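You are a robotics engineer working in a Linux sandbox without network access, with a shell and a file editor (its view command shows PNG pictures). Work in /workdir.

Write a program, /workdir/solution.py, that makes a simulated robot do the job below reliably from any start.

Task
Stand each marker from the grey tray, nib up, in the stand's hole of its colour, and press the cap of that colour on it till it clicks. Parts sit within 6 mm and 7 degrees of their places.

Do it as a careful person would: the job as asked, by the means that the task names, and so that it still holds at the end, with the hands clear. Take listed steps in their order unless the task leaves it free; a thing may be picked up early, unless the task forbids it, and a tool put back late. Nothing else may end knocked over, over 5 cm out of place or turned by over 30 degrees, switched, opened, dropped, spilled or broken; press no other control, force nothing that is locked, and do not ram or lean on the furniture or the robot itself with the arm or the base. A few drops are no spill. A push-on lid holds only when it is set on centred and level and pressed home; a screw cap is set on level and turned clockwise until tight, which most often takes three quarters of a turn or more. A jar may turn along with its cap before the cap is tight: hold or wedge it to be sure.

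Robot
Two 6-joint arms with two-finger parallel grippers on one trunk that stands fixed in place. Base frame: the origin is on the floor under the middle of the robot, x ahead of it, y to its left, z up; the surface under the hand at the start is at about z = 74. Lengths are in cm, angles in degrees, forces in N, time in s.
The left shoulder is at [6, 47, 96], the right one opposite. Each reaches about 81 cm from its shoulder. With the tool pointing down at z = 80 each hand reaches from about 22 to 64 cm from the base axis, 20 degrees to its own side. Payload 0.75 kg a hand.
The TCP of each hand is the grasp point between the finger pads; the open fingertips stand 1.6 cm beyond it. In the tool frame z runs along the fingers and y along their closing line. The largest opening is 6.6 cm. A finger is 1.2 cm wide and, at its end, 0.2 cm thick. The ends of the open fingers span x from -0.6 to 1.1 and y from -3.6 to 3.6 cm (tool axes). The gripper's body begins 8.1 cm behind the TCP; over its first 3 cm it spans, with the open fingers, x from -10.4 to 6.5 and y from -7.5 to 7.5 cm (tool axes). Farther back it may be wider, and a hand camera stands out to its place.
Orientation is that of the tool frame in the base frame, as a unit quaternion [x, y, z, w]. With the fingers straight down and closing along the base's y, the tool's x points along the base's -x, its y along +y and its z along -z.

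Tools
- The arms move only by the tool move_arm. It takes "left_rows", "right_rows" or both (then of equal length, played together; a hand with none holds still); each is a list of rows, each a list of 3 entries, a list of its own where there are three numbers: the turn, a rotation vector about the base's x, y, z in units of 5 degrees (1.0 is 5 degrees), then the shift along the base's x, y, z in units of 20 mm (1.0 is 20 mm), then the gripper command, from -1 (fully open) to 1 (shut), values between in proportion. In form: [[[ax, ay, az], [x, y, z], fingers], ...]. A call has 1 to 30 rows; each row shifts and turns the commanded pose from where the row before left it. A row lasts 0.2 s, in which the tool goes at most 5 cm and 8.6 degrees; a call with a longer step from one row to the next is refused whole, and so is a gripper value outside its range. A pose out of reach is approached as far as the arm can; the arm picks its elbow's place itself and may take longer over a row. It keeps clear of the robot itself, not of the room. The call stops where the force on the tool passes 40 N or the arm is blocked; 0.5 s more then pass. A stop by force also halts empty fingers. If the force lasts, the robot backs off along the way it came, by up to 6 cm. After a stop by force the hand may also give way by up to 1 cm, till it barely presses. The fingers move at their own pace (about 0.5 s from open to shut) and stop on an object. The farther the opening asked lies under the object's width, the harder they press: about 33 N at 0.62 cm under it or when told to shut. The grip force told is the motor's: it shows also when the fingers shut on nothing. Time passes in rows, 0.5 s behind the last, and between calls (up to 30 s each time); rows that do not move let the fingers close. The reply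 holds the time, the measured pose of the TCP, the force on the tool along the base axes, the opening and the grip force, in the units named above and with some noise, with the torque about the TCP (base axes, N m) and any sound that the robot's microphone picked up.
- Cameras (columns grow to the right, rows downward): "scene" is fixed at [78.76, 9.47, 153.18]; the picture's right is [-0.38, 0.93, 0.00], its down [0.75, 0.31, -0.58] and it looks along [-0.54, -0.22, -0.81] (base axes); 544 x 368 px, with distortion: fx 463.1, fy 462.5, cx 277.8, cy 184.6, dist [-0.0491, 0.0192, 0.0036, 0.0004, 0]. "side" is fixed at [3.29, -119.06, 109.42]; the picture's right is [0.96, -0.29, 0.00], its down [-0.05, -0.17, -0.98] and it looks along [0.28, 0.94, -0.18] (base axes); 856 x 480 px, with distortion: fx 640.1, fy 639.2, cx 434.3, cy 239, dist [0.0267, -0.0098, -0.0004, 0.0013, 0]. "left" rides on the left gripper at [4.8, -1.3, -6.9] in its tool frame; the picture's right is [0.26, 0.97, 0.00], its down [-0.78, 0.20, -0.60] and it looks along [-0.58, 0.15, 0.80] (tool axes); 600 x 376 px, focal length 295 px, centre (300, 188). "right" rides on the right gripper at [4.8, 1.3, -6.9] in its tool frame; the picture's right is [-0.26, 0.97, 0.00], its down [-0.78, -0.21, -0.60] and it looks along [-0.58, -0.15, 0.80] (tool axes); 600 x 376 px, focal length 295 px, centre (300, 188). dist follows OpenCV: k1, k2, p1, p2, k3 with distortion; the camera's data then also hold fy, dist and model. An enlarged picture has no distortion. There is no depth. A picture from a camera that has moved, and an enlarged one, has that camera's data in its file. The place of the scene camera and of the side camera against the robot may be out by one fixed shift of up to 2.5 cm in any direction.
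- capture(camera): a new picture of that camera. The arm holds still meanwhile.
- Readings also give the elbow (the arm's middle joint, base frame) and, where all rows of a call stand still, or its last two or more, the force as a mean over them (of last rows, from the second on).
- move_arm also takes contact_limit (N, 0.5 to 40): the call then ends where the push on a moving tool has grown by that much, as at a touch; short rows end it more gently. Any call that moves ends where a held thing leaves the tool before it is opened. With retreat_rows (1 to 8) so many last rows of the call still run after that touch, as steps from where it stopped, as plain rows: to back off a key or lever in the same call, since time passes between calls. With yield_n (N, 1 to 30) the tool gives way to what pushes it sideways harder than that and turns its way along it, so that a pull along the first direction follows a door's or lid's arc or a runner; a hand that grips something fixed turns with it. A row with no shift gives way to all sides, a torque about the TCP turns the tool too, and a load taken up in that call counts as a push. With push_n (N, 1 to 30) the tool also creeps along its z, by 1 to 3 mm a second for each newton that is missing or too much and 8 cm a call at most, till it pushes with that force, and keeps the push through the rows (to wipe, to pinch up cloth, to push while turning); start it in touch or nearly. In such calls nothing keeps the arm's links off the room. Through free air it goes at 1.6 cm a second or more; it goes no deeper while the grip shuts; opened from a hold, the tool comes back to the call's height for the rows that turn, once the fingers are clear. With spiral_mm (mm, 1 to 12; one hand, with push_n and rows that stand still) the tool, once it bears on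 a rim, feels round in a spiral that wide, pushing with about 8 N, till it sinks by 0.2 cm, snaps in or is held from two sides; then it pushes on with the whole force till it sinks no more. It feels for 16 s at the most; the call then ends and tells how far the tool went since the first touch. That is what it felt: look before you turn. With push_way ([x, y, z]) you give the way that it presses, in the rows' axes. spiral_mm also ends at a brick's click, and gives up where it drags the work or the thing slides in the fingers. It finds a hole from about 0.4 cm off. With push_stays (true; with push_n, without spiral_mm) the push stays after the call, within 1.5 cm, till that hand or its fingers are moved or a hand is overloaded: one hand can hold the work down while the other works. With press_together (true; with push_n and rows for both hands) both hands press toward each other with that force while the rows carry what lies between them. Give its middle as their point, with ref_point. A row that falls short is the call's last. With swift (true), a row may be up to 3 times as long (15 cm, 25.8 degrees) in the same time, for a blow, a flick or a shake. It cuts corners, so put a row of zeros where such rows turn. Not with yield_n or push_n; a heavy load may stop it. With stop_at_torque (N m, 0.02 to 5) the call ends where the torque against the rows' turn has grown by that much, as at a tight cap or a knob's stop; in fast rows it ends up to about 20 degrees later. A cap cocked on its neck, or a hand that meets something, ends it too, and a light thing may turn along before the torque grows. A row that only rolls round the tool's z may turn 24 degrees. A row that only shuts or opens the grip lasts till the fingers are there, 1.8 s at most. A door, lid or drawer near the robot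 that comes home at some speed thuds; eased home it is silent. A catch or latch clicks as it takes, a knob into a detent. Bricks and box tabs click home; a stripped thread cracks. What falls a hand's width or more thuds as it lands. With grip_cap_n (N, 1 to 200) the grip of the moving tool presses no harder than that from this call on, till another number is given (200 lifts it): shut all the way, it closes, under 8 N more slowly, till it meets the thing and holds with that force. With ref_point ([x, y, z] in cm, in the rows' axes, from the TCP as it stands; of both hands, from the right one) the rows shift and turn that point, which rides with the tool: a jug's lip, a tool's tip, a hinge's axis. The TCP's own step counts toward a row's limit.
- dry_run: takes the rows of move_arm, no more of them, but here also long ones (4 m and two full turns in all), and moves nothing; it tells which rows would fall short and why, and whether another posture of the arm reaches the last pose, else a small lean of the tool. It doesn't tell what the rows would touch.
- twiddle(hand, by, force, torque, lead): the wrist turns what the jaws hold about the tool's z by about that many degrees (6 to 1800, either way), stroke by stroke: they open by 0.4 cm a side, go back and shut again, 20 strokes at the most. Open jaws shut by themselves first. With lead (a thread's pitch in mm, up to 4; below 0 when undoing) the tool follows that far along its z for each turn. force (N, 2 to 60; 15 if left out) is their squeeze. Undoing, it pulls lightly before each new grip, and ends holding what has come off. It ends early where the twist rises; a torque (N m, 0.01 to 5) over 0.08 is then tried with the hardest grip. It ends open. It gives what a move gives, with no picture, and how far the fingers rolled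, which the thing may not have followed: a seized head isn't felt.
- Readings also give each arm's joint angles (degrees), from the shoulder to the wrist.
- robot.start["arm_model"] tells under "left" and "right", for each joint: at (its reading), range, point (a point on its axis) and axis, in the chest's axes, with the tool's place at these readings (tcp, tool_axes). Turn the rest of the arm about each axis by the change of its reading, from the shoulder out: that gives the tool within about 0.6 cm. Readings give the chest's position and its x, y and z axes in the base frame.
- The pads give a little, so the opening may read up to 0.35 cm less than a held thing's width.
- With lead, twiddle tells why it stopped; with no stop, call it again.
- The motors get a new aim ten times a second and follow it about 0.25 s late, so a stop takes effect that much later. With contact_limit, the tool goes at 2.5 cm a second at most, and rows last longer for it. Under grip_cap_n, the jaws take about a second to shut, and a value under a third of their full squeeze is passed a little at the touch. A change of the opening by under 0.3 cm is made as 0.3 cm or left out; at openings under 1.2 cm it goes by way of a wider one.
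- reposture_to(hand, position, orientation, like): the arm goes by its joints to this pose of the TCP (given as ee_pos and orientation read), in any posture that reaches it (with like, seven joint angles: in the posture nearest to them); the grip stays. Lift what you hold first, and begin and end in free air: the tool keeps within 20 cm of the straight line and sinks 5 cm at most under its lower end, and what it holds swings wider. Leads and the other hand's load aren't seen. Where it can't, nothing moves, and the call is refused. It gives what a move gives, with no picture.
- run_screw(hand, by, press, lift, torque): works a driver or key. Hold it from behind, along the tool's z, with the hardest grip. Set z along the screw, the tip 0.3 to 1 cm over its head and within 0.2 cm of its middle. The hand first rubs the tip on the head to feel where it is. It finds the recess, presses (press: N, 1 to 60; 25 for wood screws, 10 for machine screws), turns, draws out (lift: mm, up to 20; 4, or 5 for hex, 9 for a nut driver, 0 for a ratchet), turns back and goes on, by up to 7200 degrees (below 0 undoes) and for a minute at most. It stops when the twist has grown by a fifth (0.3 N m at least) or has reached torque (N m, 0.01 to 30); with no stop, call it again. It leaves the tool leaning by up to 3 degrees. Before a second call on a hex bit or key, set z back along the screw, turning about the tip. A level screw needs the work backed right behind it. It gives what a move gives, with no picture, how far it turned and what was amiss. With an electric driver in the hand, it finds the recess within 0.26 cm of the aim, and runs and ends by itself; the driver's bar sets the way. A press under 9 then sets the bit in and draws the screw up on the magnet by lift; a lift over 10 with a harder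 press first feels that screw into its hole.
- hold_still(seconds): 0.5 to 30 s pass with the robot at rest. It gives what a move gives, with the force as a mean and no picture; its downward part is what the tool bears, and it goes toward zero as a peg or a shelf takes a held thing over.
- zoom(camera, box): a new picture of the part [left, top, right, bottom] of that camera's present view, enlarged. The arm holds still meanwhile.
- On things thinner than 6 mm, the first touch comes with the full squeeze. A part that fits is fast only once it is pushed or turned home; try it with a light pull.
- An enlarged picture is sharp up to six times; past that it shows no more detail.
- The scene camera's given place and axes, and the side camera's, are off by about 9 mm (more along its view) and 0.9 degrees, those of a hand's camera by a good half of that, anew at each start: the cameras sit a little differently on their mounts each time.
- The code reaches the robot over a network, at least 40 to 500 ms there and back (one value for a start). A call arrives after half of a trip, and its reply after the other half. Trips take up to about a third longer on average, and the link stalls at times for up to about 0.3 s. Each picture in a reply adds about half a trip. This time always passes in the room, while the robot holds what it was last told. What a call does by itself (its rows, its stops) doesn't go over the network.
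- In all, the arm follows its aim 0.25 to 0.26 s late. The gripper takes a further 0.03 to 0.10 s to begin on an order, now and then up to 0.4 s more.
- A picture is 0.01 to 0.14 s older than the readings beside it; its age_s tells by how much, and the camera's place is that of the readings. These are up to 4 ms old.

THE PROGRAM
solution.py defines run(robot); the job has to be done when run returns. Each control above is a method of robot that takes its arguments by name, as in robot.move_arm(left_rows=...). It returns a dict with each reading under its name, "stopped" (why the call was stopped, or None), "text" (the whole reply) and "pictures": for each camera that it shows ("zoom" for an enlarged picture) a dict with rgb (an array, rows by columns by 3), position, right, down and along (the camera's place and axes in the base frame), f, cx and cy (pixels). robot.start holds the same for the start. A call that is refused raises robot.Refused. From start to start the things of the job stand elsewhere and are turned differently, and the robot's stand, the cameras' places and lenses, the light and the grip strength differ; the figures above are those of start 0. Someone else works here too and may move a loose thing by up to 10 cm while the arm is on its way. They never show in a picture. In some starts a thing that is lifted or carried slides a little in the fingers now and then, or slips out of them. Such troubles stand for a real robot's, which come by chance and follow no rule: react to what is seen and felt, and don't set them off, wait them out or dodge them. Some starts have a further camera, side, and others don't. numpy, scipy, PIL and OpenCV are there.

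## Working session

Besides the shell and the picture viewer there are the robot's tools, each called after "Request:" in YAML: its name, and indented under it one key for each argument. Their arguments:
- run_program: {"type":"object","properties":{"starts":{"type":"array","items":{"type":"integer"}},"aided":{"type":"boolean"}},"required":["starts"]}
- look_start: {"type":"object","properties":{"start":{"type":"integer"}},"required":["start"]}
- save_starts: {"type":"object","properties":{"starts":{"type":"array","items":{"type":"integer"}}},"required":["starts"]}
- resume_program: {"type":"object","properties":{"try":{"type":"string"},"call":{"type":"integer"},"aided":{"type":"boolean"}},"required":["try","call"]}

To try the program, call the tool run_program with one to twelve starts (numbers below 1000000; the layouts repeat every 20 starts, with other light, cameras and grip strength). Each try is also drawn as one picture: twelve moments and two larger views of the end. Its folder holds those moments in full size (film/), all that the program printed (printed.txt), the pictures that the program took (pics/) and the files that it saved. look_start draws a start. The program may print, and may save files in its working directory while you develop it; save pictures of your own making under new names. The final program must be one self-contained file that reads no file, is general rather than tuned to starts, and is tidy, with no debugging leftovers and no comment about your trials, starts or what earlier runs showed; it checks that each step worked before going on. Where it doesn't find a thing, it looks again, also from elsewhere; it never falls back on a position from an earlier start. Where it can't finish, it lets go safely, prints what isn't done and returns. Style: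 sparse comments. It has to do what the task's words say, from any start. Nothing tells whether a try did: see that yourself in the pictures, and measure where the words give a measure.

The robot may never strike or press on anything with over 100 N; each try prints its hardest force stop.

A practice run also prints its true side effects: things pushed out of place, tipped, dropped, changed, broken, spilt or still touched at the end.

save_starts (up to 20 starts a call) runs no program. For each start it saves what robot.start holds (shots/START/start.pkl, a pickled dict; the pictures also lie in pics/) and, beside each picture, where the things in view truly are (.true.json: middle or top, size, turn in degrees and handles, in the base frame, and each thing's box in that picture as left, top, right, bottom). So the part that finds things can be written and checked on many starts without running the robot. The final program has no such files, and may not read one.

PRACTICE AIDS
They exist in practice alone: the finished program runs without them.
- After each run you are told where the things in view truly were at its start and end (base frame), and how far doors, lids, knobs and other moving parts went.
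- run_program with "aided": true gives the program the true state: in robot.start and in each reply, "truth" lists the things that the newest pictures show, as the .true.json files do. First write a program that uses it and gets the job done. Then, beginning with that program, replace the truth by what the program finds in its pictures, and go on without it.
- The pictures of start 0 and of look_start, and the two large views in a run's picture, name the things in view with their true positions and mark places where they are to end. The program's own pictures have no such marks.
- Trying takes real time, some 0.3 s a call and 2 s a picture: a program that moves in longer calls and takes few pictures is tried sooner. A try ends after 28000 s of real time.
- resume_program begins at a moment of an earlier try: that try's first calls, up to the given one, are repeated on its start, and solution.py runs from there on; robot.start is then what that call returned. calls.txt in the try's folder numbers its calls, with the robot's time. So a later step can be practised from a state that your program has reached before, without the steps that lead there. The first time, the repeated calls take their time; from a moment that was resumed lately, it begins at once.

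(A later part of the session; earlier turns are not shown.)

Request:
run_program:
  starts: [200,201,202,203,204,205,206,207,208,209,210,211]

```text
start 200: the program ran to its end; ended at 1407 s after 652 calls; force stops 0; side effects: none; picture: runs/028_start200/film.png
truly, at the start (base frame, cm): yellow sketch marker middle [42.2, 7.5, 75.1], turned -90.0 degrees; pink sketch marker middle [42.2, -20.5, 75.1], turned -90.0 degrees; purple sketch marker middle [42.2, 16.5, 75.1], turned -90.0 degrees; orange sketch marker middle [42.2, -29.5, 75.1], turned -90.0 degrees; black whiteboard marker middle [41.5, 12.0, 75.2], turned -90.0 degrees; blue whiteboard marker middle [41.5, -34.0, 75.2], turned -90.0 degrees; red whiteboard marker middle [41.5, 21.0, 75.2], turned -90.0 degrees; green whiteboard marker middle [41.5, -25.0, 75.2], turned -90.0 degrees; black cap middle [51.3, -25.6, 75.2], turned -107.0 degrees; blue cap middle [32.0, -10.7, 74.8], turned 111.0 degrees; red cap middle [40.5, -10.5, 75.2], turned 140.0 degrees; green cap middle [51.2, 6.9, 75.2], turned 95.0 degrees; yellow cap middle [32.6, -7.3, 74.7], turned 83.0 degrees; pink cap middle [39.8, -39.3, 74.7], turned -6.0 degrees; purple cap middle [36.6, -7.3, 75.1], turned 140.0 degrees; orange cap middle [42.8, -6.1, 75.1], turned 124.0 degrees
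truly, at the end (base frame, cm): yellow sketch marker middle [47.4, 0.7, 81.5], turned -116.0 degrees; pink sketch marker middle [47.3, -4.3, 81.5], turned -68.0 degrees; purple sketch marker middle [47.3, -9.0, 81.5], turned -128.0 degrees; orange sketch marker middle [47.3, -13.7, 81.5], turned -83.0 degrees; black whiteboard marker middle [52.0, 0.7, 82.4], turned -116.0 degrees; blue whiteboard marker middle [52.1, -4.1, 82.4], turned -74.0 degrees; red whiteboard marker middle [51.9, -8.9, 82.4], turned -125.0 degrees; green whiteboard marker middle [52.0, -13.7, 82.4], turned -86.0 degrees; black cap middle [52.0, 0.7, 87.4], turned -165.0 degrees; blue cap middle [52.1, -4.1, 87.4], turned -143.0 degrees; red cap middle [51.9, -8.9, 87.4], turned -143.0 degrees; green cap middle [52.0, -13.7, 87.4], turned -161.0 degrees; yellow cap middle [47.4, 0.6, 87.4], turned -158.0 degrees; pink cap middle [47.3, -4.2, 87.4], turned -120.0 degrees; purple cap middle [47.3, -9.0, 87.4], turned -165.0 degrees; orange cap middle [47.3, -13.7, 87.4], turned -164.0 degrees
the red cap has moved
All markers stand in their holes with their caps on.

start 201: the program ran to its end; ended at 1317 s after 611 calls; force stops 0; side effects: none; picture: runs/028_start201/film.png
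truly, at the start (base frame, cm): yellow sketch marker middle [47.2, 12.5, 75.1], turned -90.0 degrees; pink sketch marker middle [47.2, -15.5, 75.1], turned -90.0 degrees; purple sketch marker middle [47.2, 21.5, 75.1], turned -90.0 degrees; orange sketch marker middle [47.2, -24.5, 75.1], turned -90.0 degrees; black whiteboard marker middle [46.5, 17.0, 75.2], turned -90.0 degrees; blue whiteboard marker middle [46.5, -29.0, 75.2], turned -90.0 degrees; red whiteboard marker middle [46.5, 26.0, 75.2], turned -90.0 degrees; green whiteboard marker middle [46.5, -20.0, 75.2], turned -90.0 degrees; black cap middle [35.3, -30.5, 74.8], turned 41.0 degrees; blue cap middle [37.4, -15.3, 74.8], turned -144.0 degrees; red cap middle [46.7, -5.1, 75.2], turned 42.0 degrees; green cap middle [40.7, 9.0, 75.2], turned 178.0 degrees; yellow cap middle [55.8, -24.6, 75.1], turned 176.0 degrees; pink cap middle [42.4, -0.5, 75.1], turned 166.0 degrees; purple cap middle [36.8, -2.8, 74.7], turned 126.0 degrees; orange cap middle [46.9, 4.3, 75.1], turned -113.0 degrees
truly, at the end (base frame, cm): yellow sketch marker middle [52.4, 5.8, 81.5], turned -107.0 degrees; pink sketch marker middle [52.3, 0.9, 81.5], turned -66.0 degrees; purple sketch marker middle [52.2, -3.9, 81.5], turned -114.0 degrees; orange sketch marker middle [52.2, -8.6, 81.5], turned -77.0 degrees; black whiteboard marker middle [57.0, 5.7, 82.4], turned -104.0 degrees; blue whiteboard marker middle [57.1, 1.0, 82.4], turned -74.0 degrees; red whiteboard marker middle [56.9, -3.8, 82.4], turned -112.0 degrees; green whiteboard marker middle [56.9, -8.7, 82.4], turned -73.0 degrees; black cap middle [57.0, 5.7, 87.4], turned -153.0 degrees; blue cap middle [57.1, 1.0, 87.4], turned -170.0 degrees; red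 cap middle [56.9, -3.8, 87.4], turned 158.0 degrees; green cap middle [56.9, -8.7, 87.4], turned 155.0 degrees; yellow cap middle [52.4, 5.7, 87.4], turned -154.0 degrees; pink cap middle [52.3, 0.9, 87.4], turned -164.0 degrees; purple cap middle [52.2, -3.9, 87.4], turned -162.0 degrees; orange cap middle [52.2, -8.6, 87.4], turned 130.0 degrees
All markers stand in their holes with their caps on.

start 202: the program ran to its end; ended at 1477 s after 667 calls; force stops 0; side effects: none; picture: runs/028_start202/film.png
truly, at the start (base frame, cm): yellow sketch marker middle [47.2, 7.5, 75.1], turned -90.0 degrees; pink sketch marker middle [47.2, -20.5, 75.1], turned -90.0 degrees; purple sketch marker middle [47.2, 16.5, 75.1], turned -90.0 degrees; orange sketch marker middle [47.2, -29.5, 75.1], turned -90.0 degrees; black whiteboard marker middle [46.5, 12.0, 75.2], turned -90.0 degrees; blue whiteboard marker middle [46.5, -34.0, 75.2], turned -90.0 degrees; red whiteboard marker middle [46.5, 21.0, 75.2], turned -90.0 degrees; green whiteboard marker middle [46.5, -25.0, 75.2], turned -90.0 degrees; black cap middle [36.8, -14.0, 74.8], turned -129.0 degrees; blue cap middle [42.5, -10.0, 75.2], turned 40.0 degrees; red cap middle [41.3, -17.5, 75.2], turned 91.0 degrees; green cap middle [37.4, -30.9, 74.8], turned -99.0 degrees; yellow cap middle [45.6, -15.5, 75.1], turned 160.0 degrees; pink cap middle [46.1, -5.8, 75.1], turned 50.0 degrees; purple cap middle [55.8, -21.5, 75.1], turned -17.0 degrees; orange cap middle [37.6, 2.9, 74.7], turned -101.0 degrees
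truly, at the end (base frame, cm): yellow sketch marker middle [52.3, 0.8, 81.5], turned -115.0 degrees; pink sketch marker middle [52.2, -4.0, 81.5], turned -76.0 degrees; purple sketch marker middle [52.2, -8.9, 81.5], turned -122.0 degrees; orange sketch marker middle [52.2, -13.7, 81.5], turned -86.0 degrees; black whiteboard marker middle [56.9, 0.7, 82.4], turned -145.0 degrees; blue whiteboard marker middle [57.0, -4.0, 82.4], turned -75.0 degrees; red whiteboard marker middle [56.9, -8.8, 82.4], turned -126.0 degrees; green whiteboard marker middle [56.9, -13.7, 82.4], turned -75.0 degrees; black cap middle [56.9, 0.7, 87.4], turned -153.0 degrees; blue cap middle [57.0, -4.0, 87.4], turned -170.0 degrees; red cap middle [56.9, -8.8, 87.4], turned -162.0 degrees; green cap middle [56.9, -13.7, 87.4], turned -163.0 degrees; yellow cap middle [52.3, 0.8, 87.4], turned -163.0 degrees; pink cap middle [52.2, -4.0, 87.4], turned -166.0 degrees; purple cap middle [52.2, -9.0, 87.4], turned -163.0 degrees; orange cap middle [52.3, -13.7, 87.4], turned -167.0 degrees
All markers stand in their holes with their caps on.

start 203: the program ran to its end; ended at 1313 s after 588 calls; force stops 0; side effects: none; picture: runs/028_start203/film.png
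truly, at the start (base frame, cm): yellow sketch marker middle [45.2, 7.7, 75.1], turned -102.0 degrees; pink sketch marker middle [39.4, -19.7, 75.1], turned -102.0 degrees; purple sketch marker middle [47.0, 16.5, 75.1], turned -102.0 degrees; orange sketch marker middle [37.5, -28.5, 75.1], turned -102.0 degrees; black whiteboard marker middle [45.4, 12.2, 75.2], turned -102.0 degrees; blue whiteboard marker middle [35.9, -32.8, 75.2], turned -102.0 degrees; red whiteboard marker middle [47.3, 21.0, 75.2], turned -102.0 degrees; green whiteboard marker middle [37.7, -24.0, 75.2], turned -102.0 degrees; black cap middle [35.0, -7.8, 75.2], turned -75.0 degrees; blue cap middle [38.4, 5.3, 75.2], turned -170.0 degrees; red cap middle [32.8, -1.6, 74.8], turned 157.0 degrees; green cap middle [34.3, 21.3, 74.8], turned -173.0 degrees; yellow cap middle [31.8, 5.4, 74.7], turned 42.0 degrees; pink cap middle [38.8, -1.6, 75.1], turned 89.0 degrees; purple cap middle [45.8, -24.8, 75.1], turned -30.0 degrees; orange cap middle [32.6, 12.5, 74.7], turned -71.0 degrees
truly, at the end (base frame, cm): yellow sketch marker middle [48.6, 0.0, 81.5], turned -117.0 degrees; pink sketch marker middle [47.6, -4.7, 81.5], turned -84.0 degrees; purple sketch marker middle [46.7, -9.5, 81.5], turned -125.0 degrees; orange sketch marker middle [45.7, -14.0, 81.5], turned -84.0 degrees; black whiteboard marker middle [53.2, -1.0, 82.4], turned -154.0 degrees; blue whiteboard marker middle [52.2, -5.7, 82.4], turned -84.0 degrees; red whiteboard marker middle [51.2, -10.4, 82.4], turned -124.0 degrees; green whiteboard marker middle [50.2, -15.0, 82.4], turned -84.0 degrees; black cap middle [53.2, -1.0, 87.4], turned -152.0 degrees; blue cap middle [52.2, -5.7, 87.4], turned 156.0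 degrees; red cap middle [51.2, -10.4, 87.4], turned -142.0 degrees; green cap middle [50.2, -15.0, 87.4], turned 147.0 degrees; yellow cap middle [48.7, -0.1, 87.4], turned 168.0 degrees; pink cap middle [47.7, -4.7, 87.4], turned 166.0 degrees; purple cap middle [46.7, -9.5, 87.4], turned -163.0 degrees; orange cap middle [45.7, -14.0, 87.4], turned 141.0 degrees
All markers stand in their holes with their caps on.

start 204: the program ran to its end; ended at 1658 s after 667 calls; force stops 0; side effects: none; picture: runs/028_start204/film.png
truly, at the start (base frame, cm): yellow sketch marker middle [47.2, 12.5, 75.1], turned -90.0 degrees; pink sketch marker middle [47.2, -15.5, 75.1], turned -90.0 degrees; purple sketch marker middle [47.2, 21.5, 75.1], turned -90.0 degrees; orange sketch marker middle [47.2, -24.5, 75.1], turned -90.0 degrees; black whiteboard marker middle [46.5, 17.0, 75.2], turned -90.0 degrees; blue whiteboard marker middle [46.5, -29.0, 75.2], turned -90.0 degrees; red whiteboard marker middle [46.5, 26.0, 75.2], turned -90.0 degrees; green whiteboard marker middle [46.5, -20.0, 75.2], turned -90.0 degrees; black cap middle [36.8, 25.8, 74.8], turned -110.0 degrees; blue cap middle [44.7, 31.3, 74.8], turned 162.0 degrees; red cap middle [37.2, -21.5, 74.8], turned 77.0 degrees; green cap middle [42.9, 9.5, 75.2], turned 68.0 degrees; yellow cap middle [47.0, -7.9, 75.1], turned 104.0 degrees; pink cap middle [36.5, 1.2, 74.7], turned 8.0 degrees; purple cap middle [54.9, 16.7, 75.1], turned -64.0 degrees; orange cap middle [42.4, -12.1, 75.1], turned 39.0 degrees
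truly, at the end (base frame, cm): yellow sketch marker middle [52.5, 5.8, 81.5], turned -103.0 degrees; pink sketch marker middle [52.2, 0.9, 81.5], turned -68.0 degrees; purple sketch marker middle [52.3, -3.9, 81.5], turned -117.0 degrees; orange sketch marker middle [52.2, -8.7, 81.5], turned -78.0 degrees; black whiteboard marker middle [56.9, 5.7, 82.4], turned -105.0 degrees; blue whiteboard marker middle [56.9, 1.0, 82.4], turned -74.0 degrees; red whiteboard marker middle [57.0, -3.9, 82.4], turned -114.0 degrees; green whiteboard marker middle [56.9, -8.8, 82.4], turned -75.0 degrees; black cap middle [56.9, 5.7, 87.4], turned 166.0 degrees; blue cap middle [56.9, 1.0, 87.4], turned 158.0 degrees; red cap middle [57.0, -3.9, 87.4], turned -118.0 degrees; green cap middle [56.9, -8.8, 87.4], turned 155.0 degrees; yellow cap middle [52.5, 5.7, 87.4], turned -153.0 degrees; pink cap middle [52.2, 1.0, 87.4], turned 114.0 degrees; purple cap middle [52.3, -3.9, 87.4], turned 128.0 degrees; orange cap middle [52.3, -8.7, 87.4], turned -171.0 degrees
All markers stand in their holes with their caps on.

start 205: the program ran to its end; ended at 1681 s after 696 calls; force stops 0; side effects: none; picture: runs/028_start205/film.png
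truly, at the start (base frame, cm): yellow sketch marker middle [37.2, 7.5, 75.1], turned -90.0 degrees; pink sketch marker middle [37.2, -20.5, 75.1], turned -90.0 degrees; purple sketch marker middle [37.2, 16.5, 75.1], turned -90.0 degrees; orange sketch marker middle [37.2, -29.5, 75.1], turned -90.0 degrees; black whiteboard marker middle [36.5, 12.0, 75.2], turned -90.0 degrees; blue whiteboard marker middle [36.5, -34.0, 75.2], turned -90.0 degrees; red whiteboard marker middle [36.5, 21.0, 75.2], turned -90.0 degrees; green whiteboard marker middle [36.5, -25.0, 75.2], turned -90.0 degrees; black cap middle [34.3, -16.8, 75.2], turned -175.0 degrees; blue cap middle [27.3, 3.0, 74.8], turned -178.0 degrees; red cap middle [26.9, -36.4, 74.8], turned -58.0 degrees; green cap middle [27.5, -9.3, 74.8], turned 88.0 degrees; yellow cap middle [46.0, -18.3, 75.1], turned 7.0 degrees; pink cap middle [27.3, 6.3, 74.7], turned 88.0 degrees; purple cap middle [29.1, 26.2, 74.7], turned -179.0 degrees; orange cap middle [46.3, -23.4, 75.1], turned 38.0 degrees
truly, at the end (base frame, cm): yellow sketch marker middle [42.5, 1.0, 81.5], turned -104.0 degrees; pink sketch marker middle [42.4, -3.8, 81.5], turned -76.0 degrees; purple sketch marker middle [42.4, -8.5, 81.5], turned -122.0 degrees; orange sketch marker middle [42.4, -13.3, 81.5], turned -87.0 degrees; black whiteboard marker middle [47.2, 1.1, 82.4], turned -104.0 degrees; blue whiteboard marker middle [47.1, -3.9, 82.4], turned -74.0 degrees; red whiteboard marker middle [47.0, -8.6, 82.4], turned -124.0 degrees; green whiteboard marker middle [47.1, -13.3, 82.4], turned -84.0 degrees; black cap middle [47.2, 1.1, 87.4], turned -166.0 degrees; blue cap middle [47.1, -3.9, 87.4], turned -171.0 degrees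; red cap middle [47.0, -8.6, 87.4], turned -162.0 degrees; green cap middle [47.1, -13.3, 87.4], turned -166.0 degrees; yellow cap middle [42.5, 1.0, 87.4], turned -151.0 degrees; pink cap middle [42.4, -3.8, 87.4], turned -103.0 degrees; purple cap middle [42.4, -8.6, 87.4], turned 170.0 degrees; orange cap middle [42.4, -13.3, 87.4], turned 164.0 degrees
the fingers missed the blue cap
All markers stand in their holes with their caps on.

start 206: the program ran to its end; ended at 1470 s after 671 calls; force stops 0; side effects: none; picture: runs/028_start206/film.png
truly, at the start (base frame, cm): yellow sketch marker middle [47.2, 7.5, 75.1], turned -90.0 degrees; pink sketch marker middle [47.2, -20.5, 75.1], turned -90.0 degrees; purple sketch marker middle [47.2, 16.5, 75.1], turned -90.0 degrees; orange sketch marker middle [47.2, -29.5, 75.1], turned -90.0 degrees; black whiteboard marker middle [46.5, 12.0, 75.2], turned -90.0 degrees; blue whiteboard marker middle [46.5, -34.0, 75.2], turned -90.0 degrees; red whiteboard marker middle [46.5, 21.0, 75.2], turned -90.0 degrees; green whiteboard marker middle [46.5, -25.0, 75.2], turned -90.0 degrees; black cap middle [46.5, 3.6, 75.2], turned -130.0 degrees; blue cap middle [56.1, 6.6, 75.2], turned -159.0 degrees; red cap middle [36.9, -2.6, 74.8], turned 70.0 degrees; green cap middle [36.0, 17.2, 74.8], turned 20.0 degrees; yellow cap middle [42.1, -12.9, 75.1], turned 132.0 degrees; pink cap middle [37.7, -10.8, 74.7], turned -95.0 degrees; purple cap middle [42.7, 4.6, 75.1], turned 77.0 degrees; orange cap middle [56.1, -18.7, 75.1], turned 125.0 degrees
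truly, at the end (base frame, cm): yellow sketch marker middle [52.3, 0.7, 81.5], turned -111.0 degrees; pink sketch marker middle [52.3, -4.1, 81.5], turned -77.0 degrees; purple sketch marker middle [52.3, -8.9, 81.5], turned -124.0 degrees; orange sketch marker middle [52.4, -13.7, 81.5], turned -86.0 degrees; black whiteboard marker middle [57.0, 0.6, 82.4], turned -115.0 degrees; blue whiteboard marker middle [57.0, -4.1, 82.4], turned -75.0 degrees; red whiteboard marker middle [57.0, -8.8, 82.4], turned -124.0 degrees; green whiteboard marker middle [57.0, -13.8, 82.4], turned -73.0 degrees; black cap middle [57.0, 0.6, 87.4], turned -163.0 degrees; blue cap middle [57.0, -4.1, 87.4], turned 113.0 degrees; red cap middle [57.0, -8.8, 87.4], turned -173.0 degrees; green cap middle [57.0, -13.8, 87.4], turned -164.0 degrees; yellow cap middle [52.3, 0.7, 87.4], turned -168.0 degrees; pink cap middle [52.4, -4.1, 87.4], turned 163.0 degrees; purple cap middle [52.3, -8.9, 87.4], turned 153.0 degrees; orange cap middle [52.5, -13.7, 87.4], turned -175.0 degrees
All markers stand in their holes with their caps on.

start 207: the program ran to its end; ended at 1630 s after 747 calls; force stops 0; side effects: none; picture: runs/028_start207/film.png
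truly, at the start (base frame, cm): yellow sketch marker middle [42.2, 22.5, 75.1], turned -90.0 degrees; pink sketch marker middle [42.2, -5.5, 75.1], turned -90.0 degrees; purple sketch marker middle [42.2, 31.5, 75.1], turned -90.0 degrees; orange sketch marker middle [42.2, -14.5, 75.1], turned -90.0 degrees; black whiteboard marker middle [41.5, 27.0, 75.2], turned -90.0 degrees; blue whiteboard marker middle [41.5, -19.0, 75.2], turned -90.0 degrees; red whiteboard marker middle [41.5, 36.0, 75.2], turned -90.0 degrees; green whiteboard marker middle [41.5, -10.0, 75.2], turned -90.0 degrees; black cap middle [31.9, -15.8, 74.8], turned 72.0 degrees; blue cap middle [39.9, 17.1, 75.2], turned -154.0 degrees; red cap middle [32.2, -19.9, 74.8], turned 81.0 degrees; green cap middle [49.8, 26.2, 75.2], turned -86.0 degrees; yellow cap middle [32.6, -10.1, 74.7], turned 83.0 degrees; pink cap middle [38.7, 3.0, 75.1], turned 85.0 degrees; purple cap middle [40.9, 9.8, 75.1], turned 155.0 degrees; orange cap middle [49.9, 37.8, 75.1], turned -27.0 degrees
truly, at the end (base frame, cm): yellow sketch marker middle [47.6, 15.5, 81.5], turned -99.0 degrees; pink sketch marker middle [47.4, 10.8, 81.5], turned -67.0 degrees; purple sketch marker middle [47.5, 6.1, 81.5], turned -104.0 degrees; orange sketch marker middle [47.5, 1.1, 81.5], turned -72.0 degrees; black whiteboard marker middle [52.2, 15.5, 82.4], turned -97.0 degrees; blue whiteboard marker middle [52.1, 10.7, 82.4], turned -68.0 degrees; red whiteboard marker middle [52.2, 6.0, 82.4], turned -105.0 degrees; green whiteboard marker middle [52.2, 1.2, 82.4], turned -26.0 degrees; black cap middle [52.2, 15.5, 87.4], turned -146.0 degrees; blue cap middle [52.1, 10.7, 87.4], turned 167.0 degrees; red cap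 middle [52.2, 6.0, 87.4], turned -118.0 degrees; green cap middle [52.2, 1.2, 87.4], turned 165.0 degrees; yellow cap middle [47.6, 15.5, 87.4], turned 164.0 degrees; pink cap middle [47.5, 10.8, 87.4], turned 160.0 degrees; purple cap middle [47.5, 6.1, 87.4], turned -164.0 degrees; orange cap middle [47.5, 1.2, 87.4], turned 165.0 degrees
All markers stand in their holes with their caps on.

start 208: the program ran to its end; ended at 1570 s after 630 calls; force stops 0; side effects: none; picture: runs/028_start208/film.png
truly, at the start (base frame, cm): yellow sketch marker middle [42.2, 7.5, 75.1], turned -90.0 degrees; pink sketch marker middle [42.2, -20.5, 75.1], turned -90.0 degrees; purple sketch marker middle [42.2, 16.5, 75.1], turned -90.0 degrees; orange sketch marker middle [42.2, -29.5, 75.1], turned -90.0 degrees; black whiteboard marker middle [41.5, 12.0, 75.2], turned -90.0 degrees; blue whiteboard marker middle [41.5, -34.0, 75.2], turned -90.0 degrees; red whiteboard marker middle [41.5, 21.0, 75.2], turned -90.0 degrees; green whiteboard marker middle [41.5, -25.0, 75.2], turned -90.0 degrees; black cap middle [36.4, -7.7, 75.2], turned -5.0 degrees; blue cap middle [51.2, 9.6, 75.2], turned 15.0 degrees; red cap middle [37.0, 4.1, 75.2], turned 26.0 degrees; green cap middle [40.2, -7.5, 75.2], turned -12.0 degrees; yellow cap middle [32.1, -7.0, 74.7], turned 93.0 degrees; pink cap middle [51.4, -21.9, 75.1], turned -163.0 degrees; purple cap middle [32.0, -15.2, 74.7], turned 115.0 degrees; orange cap middle [32.3, 15.7, 74.7], turned -106.0 degrees
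truly, at the end (base frame, cm): yellow sketch marker middle [47.3, 0.8, 81.5], turned -112.0 degrees; pink sketch marker middle [47.2, -4.1, 81.5], turned -73.0 degrees; purple sketch marker middle [47.3, -8.9, 81.5], turned -127.0 degrees; orange sketch marker middle [47.3, -13.6, 81.5], turned -87.0 degrees; black whiteboard marker middle [52.0, 0.8, 82.4], turned -115.0 degrees; blue whiteboard marker middle [52.0, -4.0, 82.4], turned -75.0 degrees; red whiteboard marker middle [52.0, -8.9, 82.4], turned -120.0 degrees; green whiteboard marker middle [52.0, -13.8, 82.4], turned -84.0 degrees; black cap middle [52.0, 0.8, 87.4], turned -153.0 degrees; blue cap middle [52.0, -4.0, 87.4], turned 159.0 degrees; red cap middle [52.0, -8.9, 87.4], turned 115.0 degrees; green cap middle [52.0, -13.8, 87.4], turned -174.0 degrees; yellow cap middle [47.3, 0.7, 87.4], turned -164.0 degrees; pink cap middle [47.3, -4.1, 87.4], turned -164.0 degrees; purple cap middle [47.3, -8.9, 87.4], turned -163.0 degrees; orange cap middle [47.3, -13.6, 87.4], turned 157.0 degrees
All markers stand in their holes with their caps on.

start 209: the program ran to its end; ended at 1433 s after 618 calls; force stops 0; side effects: none; picture: runs/028_start209/film.png
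truly, at the start (base frame, cm): yellow sketch marker middle [37.2, 12.5, 75.1], turned -90.0 degrees; pink sketch marker middle [37.2, -15.5, 75.1], turned -90.0 degrees; purple sketch marker middle [37.2, 21.5, 75.1], turned -90.0 degrees; orange sketch marker middle [37.2, -24.5, 75.1], turned -90.0 degrees; black whiteboard marker middle [36.5, 17.0, 75.2], turned -90.0 degrees; blue whiteboard marker middle [36.5, -29.0, 75.2], turned -90.0 degrees; red whiteboard marker middle [36.5, 26.0, 75.2], turned -90.0 degrees; green whiteboard marker middle [36.5, -20.0, 75.2], turned -90.0 degrees; black cap middle [36.0, -4.0, 76.1], turned 90.0 degrees; blue cap middle [27.5, 1.3, 74.8], turned 88.0 degrees; red cap middle [31.1, -10.7, 75.2], turned 19.0 degrees; green cap middle [35.0, 4.1, 75.2], turned 95.0 degrees; yellow cap middle [46.1, 13.4, 75.1], turned -134.0 degrees; pink cap middle [45.9, 16.7, 75.1], turned -111.0 degrees; purple cap middle [37.2, -12.1, 75.1], turned 54.0 degrees; orange cap middle [30.3, 7.5, 75.1], turned -120.0 degrees
truly, at the end (base frame, cm): yellow sketch marker middle [42.2, 5.7, 81.5], turned -106.0 degrees; pink sketch marker middle [42.2, 0.9, 81.5], turned -79.0 degrees; purple sketch marker middle [42.4, -3.9, 81.5], turned -109.0 degrees; orange sketch marker middle [42.2, -8.7, 81.5], turned -76.0 degrees; black whiteboard marker middle [46.9, 5.7, 82.4], turned -105.0 degrees; blue whiteboard marker middle [46.9, 0.8, 82.4], turned -75.0 degrees; red whiteboard marker middle [46.9, -3.8, 82.4], turned -115.0 degrees; green whiteboard marker middle [46.9, -8.8, 82.4], turned -76.0 degrees; black cap middle [46.9, 5.7, 87.4], turned 105.0 degrees; blue cap middle [46.9, 0.8, 87.4], turned 163.0 degrees; red cap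 middle [46.9, -3.8, 87.4], turned -167.0 degrees; green cap middle [46.9, -8.8, 87.4], turned 158.0 degrees; yellow cap middle [42.3, 5.7, 87.4], turned 167.0 degrees; pink cap middle [42.2, 0.9, 87.4], turned 165.0 degrees; purple cap middle [42.5, -3.9, 87.4], turned -164.0 degrees; orange cap middle [42.3, -8.7, 87.4], turned 157.0 degrees
All markers stand in their holes with their caps on.

start 210: the program ran to its end; ended at 1537 s after 689 calls; force stops 0; side effects: none; picture: runs/028_start210/film.png
truly, at the start (base frame, cm): yellow sketch marker middle [39.4, 14.7, 75.2], turned -78.0 degrees; pink sketch marker middle [45.2, -12.7, 75.2], turned -78.0 degrees; purple sketch marker middle [37.5, 23.5, 75.2], turned -78.0 degrees; orange sketch marker middle [47.0, -21.5, 75.2], turned -78.0 degrees; black whiteboard marker middle [37.7, 19.0, 75.3], turned -78.0 degrees; blue whiteboard marker middle [47.3, -26.0, 75.3], turned -78.0 degrees; red whiteboard marker middle [35.8, 27.8, 75.2], turned -78.0 degrees; green whiteboard marker middle [45.4, -17.2, 75.3], turned -78.0 degrees; black cap middle [32.9, -20.0, 74.8], turned 71.0 degrees; blue cap middle [39.2, -0.6, 75.2], turned -63.0 degrees; red cap middle [36.3, -6.6, 75.2], turned -98.0 degrees; green cap middle [51.5, 35.3, 74.8], turned 173.0 degrees; yellow cap middle [40.7, -26.8, 75.2], turned 122.0 degrees; pink cap middle [35.7, 8.9, 75.1], turned -56.0 degrees; purple cap middle [33.0, 10.8, 75.1], turned -126.0 degrees; orange cap middle [39.9, 35.6, 74.7], turned 53.0 degrees
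truly, at the end (base frame, cm): yellow sketch marker middle [45.8, 9.1, 81.6], turned -103.0 degrees; pink sketch marker middle [46.8, 4.3, 81.6], turned -55.0 degrees; purple sketch marker middle [47.8, -0.2, 81.6], turned -98.0 degrees; orange sketch marker middle [48.6, -5.0, 81.7], turned -76.0 degrees; black whiteboard marker middle [50.3, 10.2, 82.5], turned -106.0 degrees; blue whiteboard marker middle [51.3, 5.4, 82.5], turned -78.0 degrees; red whiteboard marker middle [52.2, 0.7, 82.6], turned -107.0 degrees; green whiteboard marker middle [53.2, -4.0, 82.6], turned -77.0 degrees; black cap middle [50.2, 10.2, 87.6], turned -153.0 degrees; blue cap middle [51.3, 5.4, 87.6], turned -157.0 degrees; red cap middle [52.1, 0.7, 87.6], turned 156.0 degrees; green cap middle [53.1, -4.0, 87.6], turned 167.0 degrees; yellow cap middle [45.7, 9.1, 87.5], turned -177.0 degrees; pink cap middle [46.7, 4.3, 87.5], turned 148.0 degrees; purple cap middle [47.7, -0.2, 87.5], turned 141.0 degrees; orange cap middle [48.6, -5.0, 87.5], turned 165.0 degrees
the orange marker has moved
All markers stand in their holes with their caps on.

start 211: the program ran to its end; ended at 1373 s after 625 calls; force stops 0; side effects: none; picture: runs/028_start211/film.png
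truly, at the start (base frame, cm): yellow sketch marker middle [42.2, 7.5, 75.1], turned -90.0 degrees; pink sketch marker middle [42.2, -20.5, 75.1], turned -90.0 degrees; purple sketch marker middle [42.2, 16.5, 75.1], turned -90.0 degrees; orange sketch marker middle [42.2, -29.5, 75.1], turned -90.0 degrees; black whiteboard marker middle [41.5, 12.0, 75.2], turned -90.0 degrees; blue whiteboard marker middle [41.5, -34.0, 75.2], turned -90.0 degrees; red whiteboard marker middle [41.5, 21.0, 75.2], turned -90.0 degrees; green whiteboard marker middle [41.5, -25.0, 75.2], turned -90.0 degrees; black cap middle [41.5, -15.3, 75.2], turned -132.0 degrees; blue cap middle [32.3, -27.3, 74.8], turned -175.0 degrees; red cap middle [37.4, -2.4, 75.2], turned 158.0 degrees; green cap middle [32.3, -4.8, 74.8], turned -81.0 degrees; yellow cap middle [31.7, 1.2, 74.7], turned 52.0 degrees; pink cap middle [32.5, -20.5, 74.7], turned -82.0 degrees; purple cap middle [31.3, -14.1, 74.7], turned 77.0 degrees; orange cap middle [50.8, 18.3, 75.1], turned 75.0 degrees
truly, at the end (base frame, cm): yellow sketch marker middle [47.5, 0.8, 81.5], turned -111.0 degrees; pink sketch marker middle [47.4, -3.9, 81.5], turned -71.0 degrees; purple sketch marker middle [47.4, -8.6, 81.5], turned -124.0 degrees; orange sketch marker middle [47.4, -13.4, 81.5], turned -85.0 degrees; black whiteboard marker middle [52.1, 0.9, 82.4], turned -113.0 degrees; blue whiteboard marker middle [52.1, -4.0, 82.4], turned -77.0 degrees; red whiteboard marker middle [52.0, -8.8, 82.4], turned -126.0 degrees; green whiteboard marker middle [52.1, -13.5, 82.4], turned -77.0 degrees; black cap middle [52.1, 0.9, 87.4], turned -162.0 degrees; blue cap middle [52.1, -4.0, 87.4], turned -142.0 degrees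; red cap middle [52.0, -8.8, 87.4], turned -166.0 degrees; green cap middle [52.1, -13.5, 87.4], turned -175.0 degrees; yellow cap middle [47.5, 0.8, 87.4], turned 164.0 degrees; pink cap middle [47.5, -3.9, 87.4], turned -166.0 degrees; purple cap middle [47.5, -8.6, 87.4], turned -167.0 degrees; orange cap middle [47.5, -13.4, 87.4], turned 153.0 degrees
All markers stand in their holes with their caps on.
```

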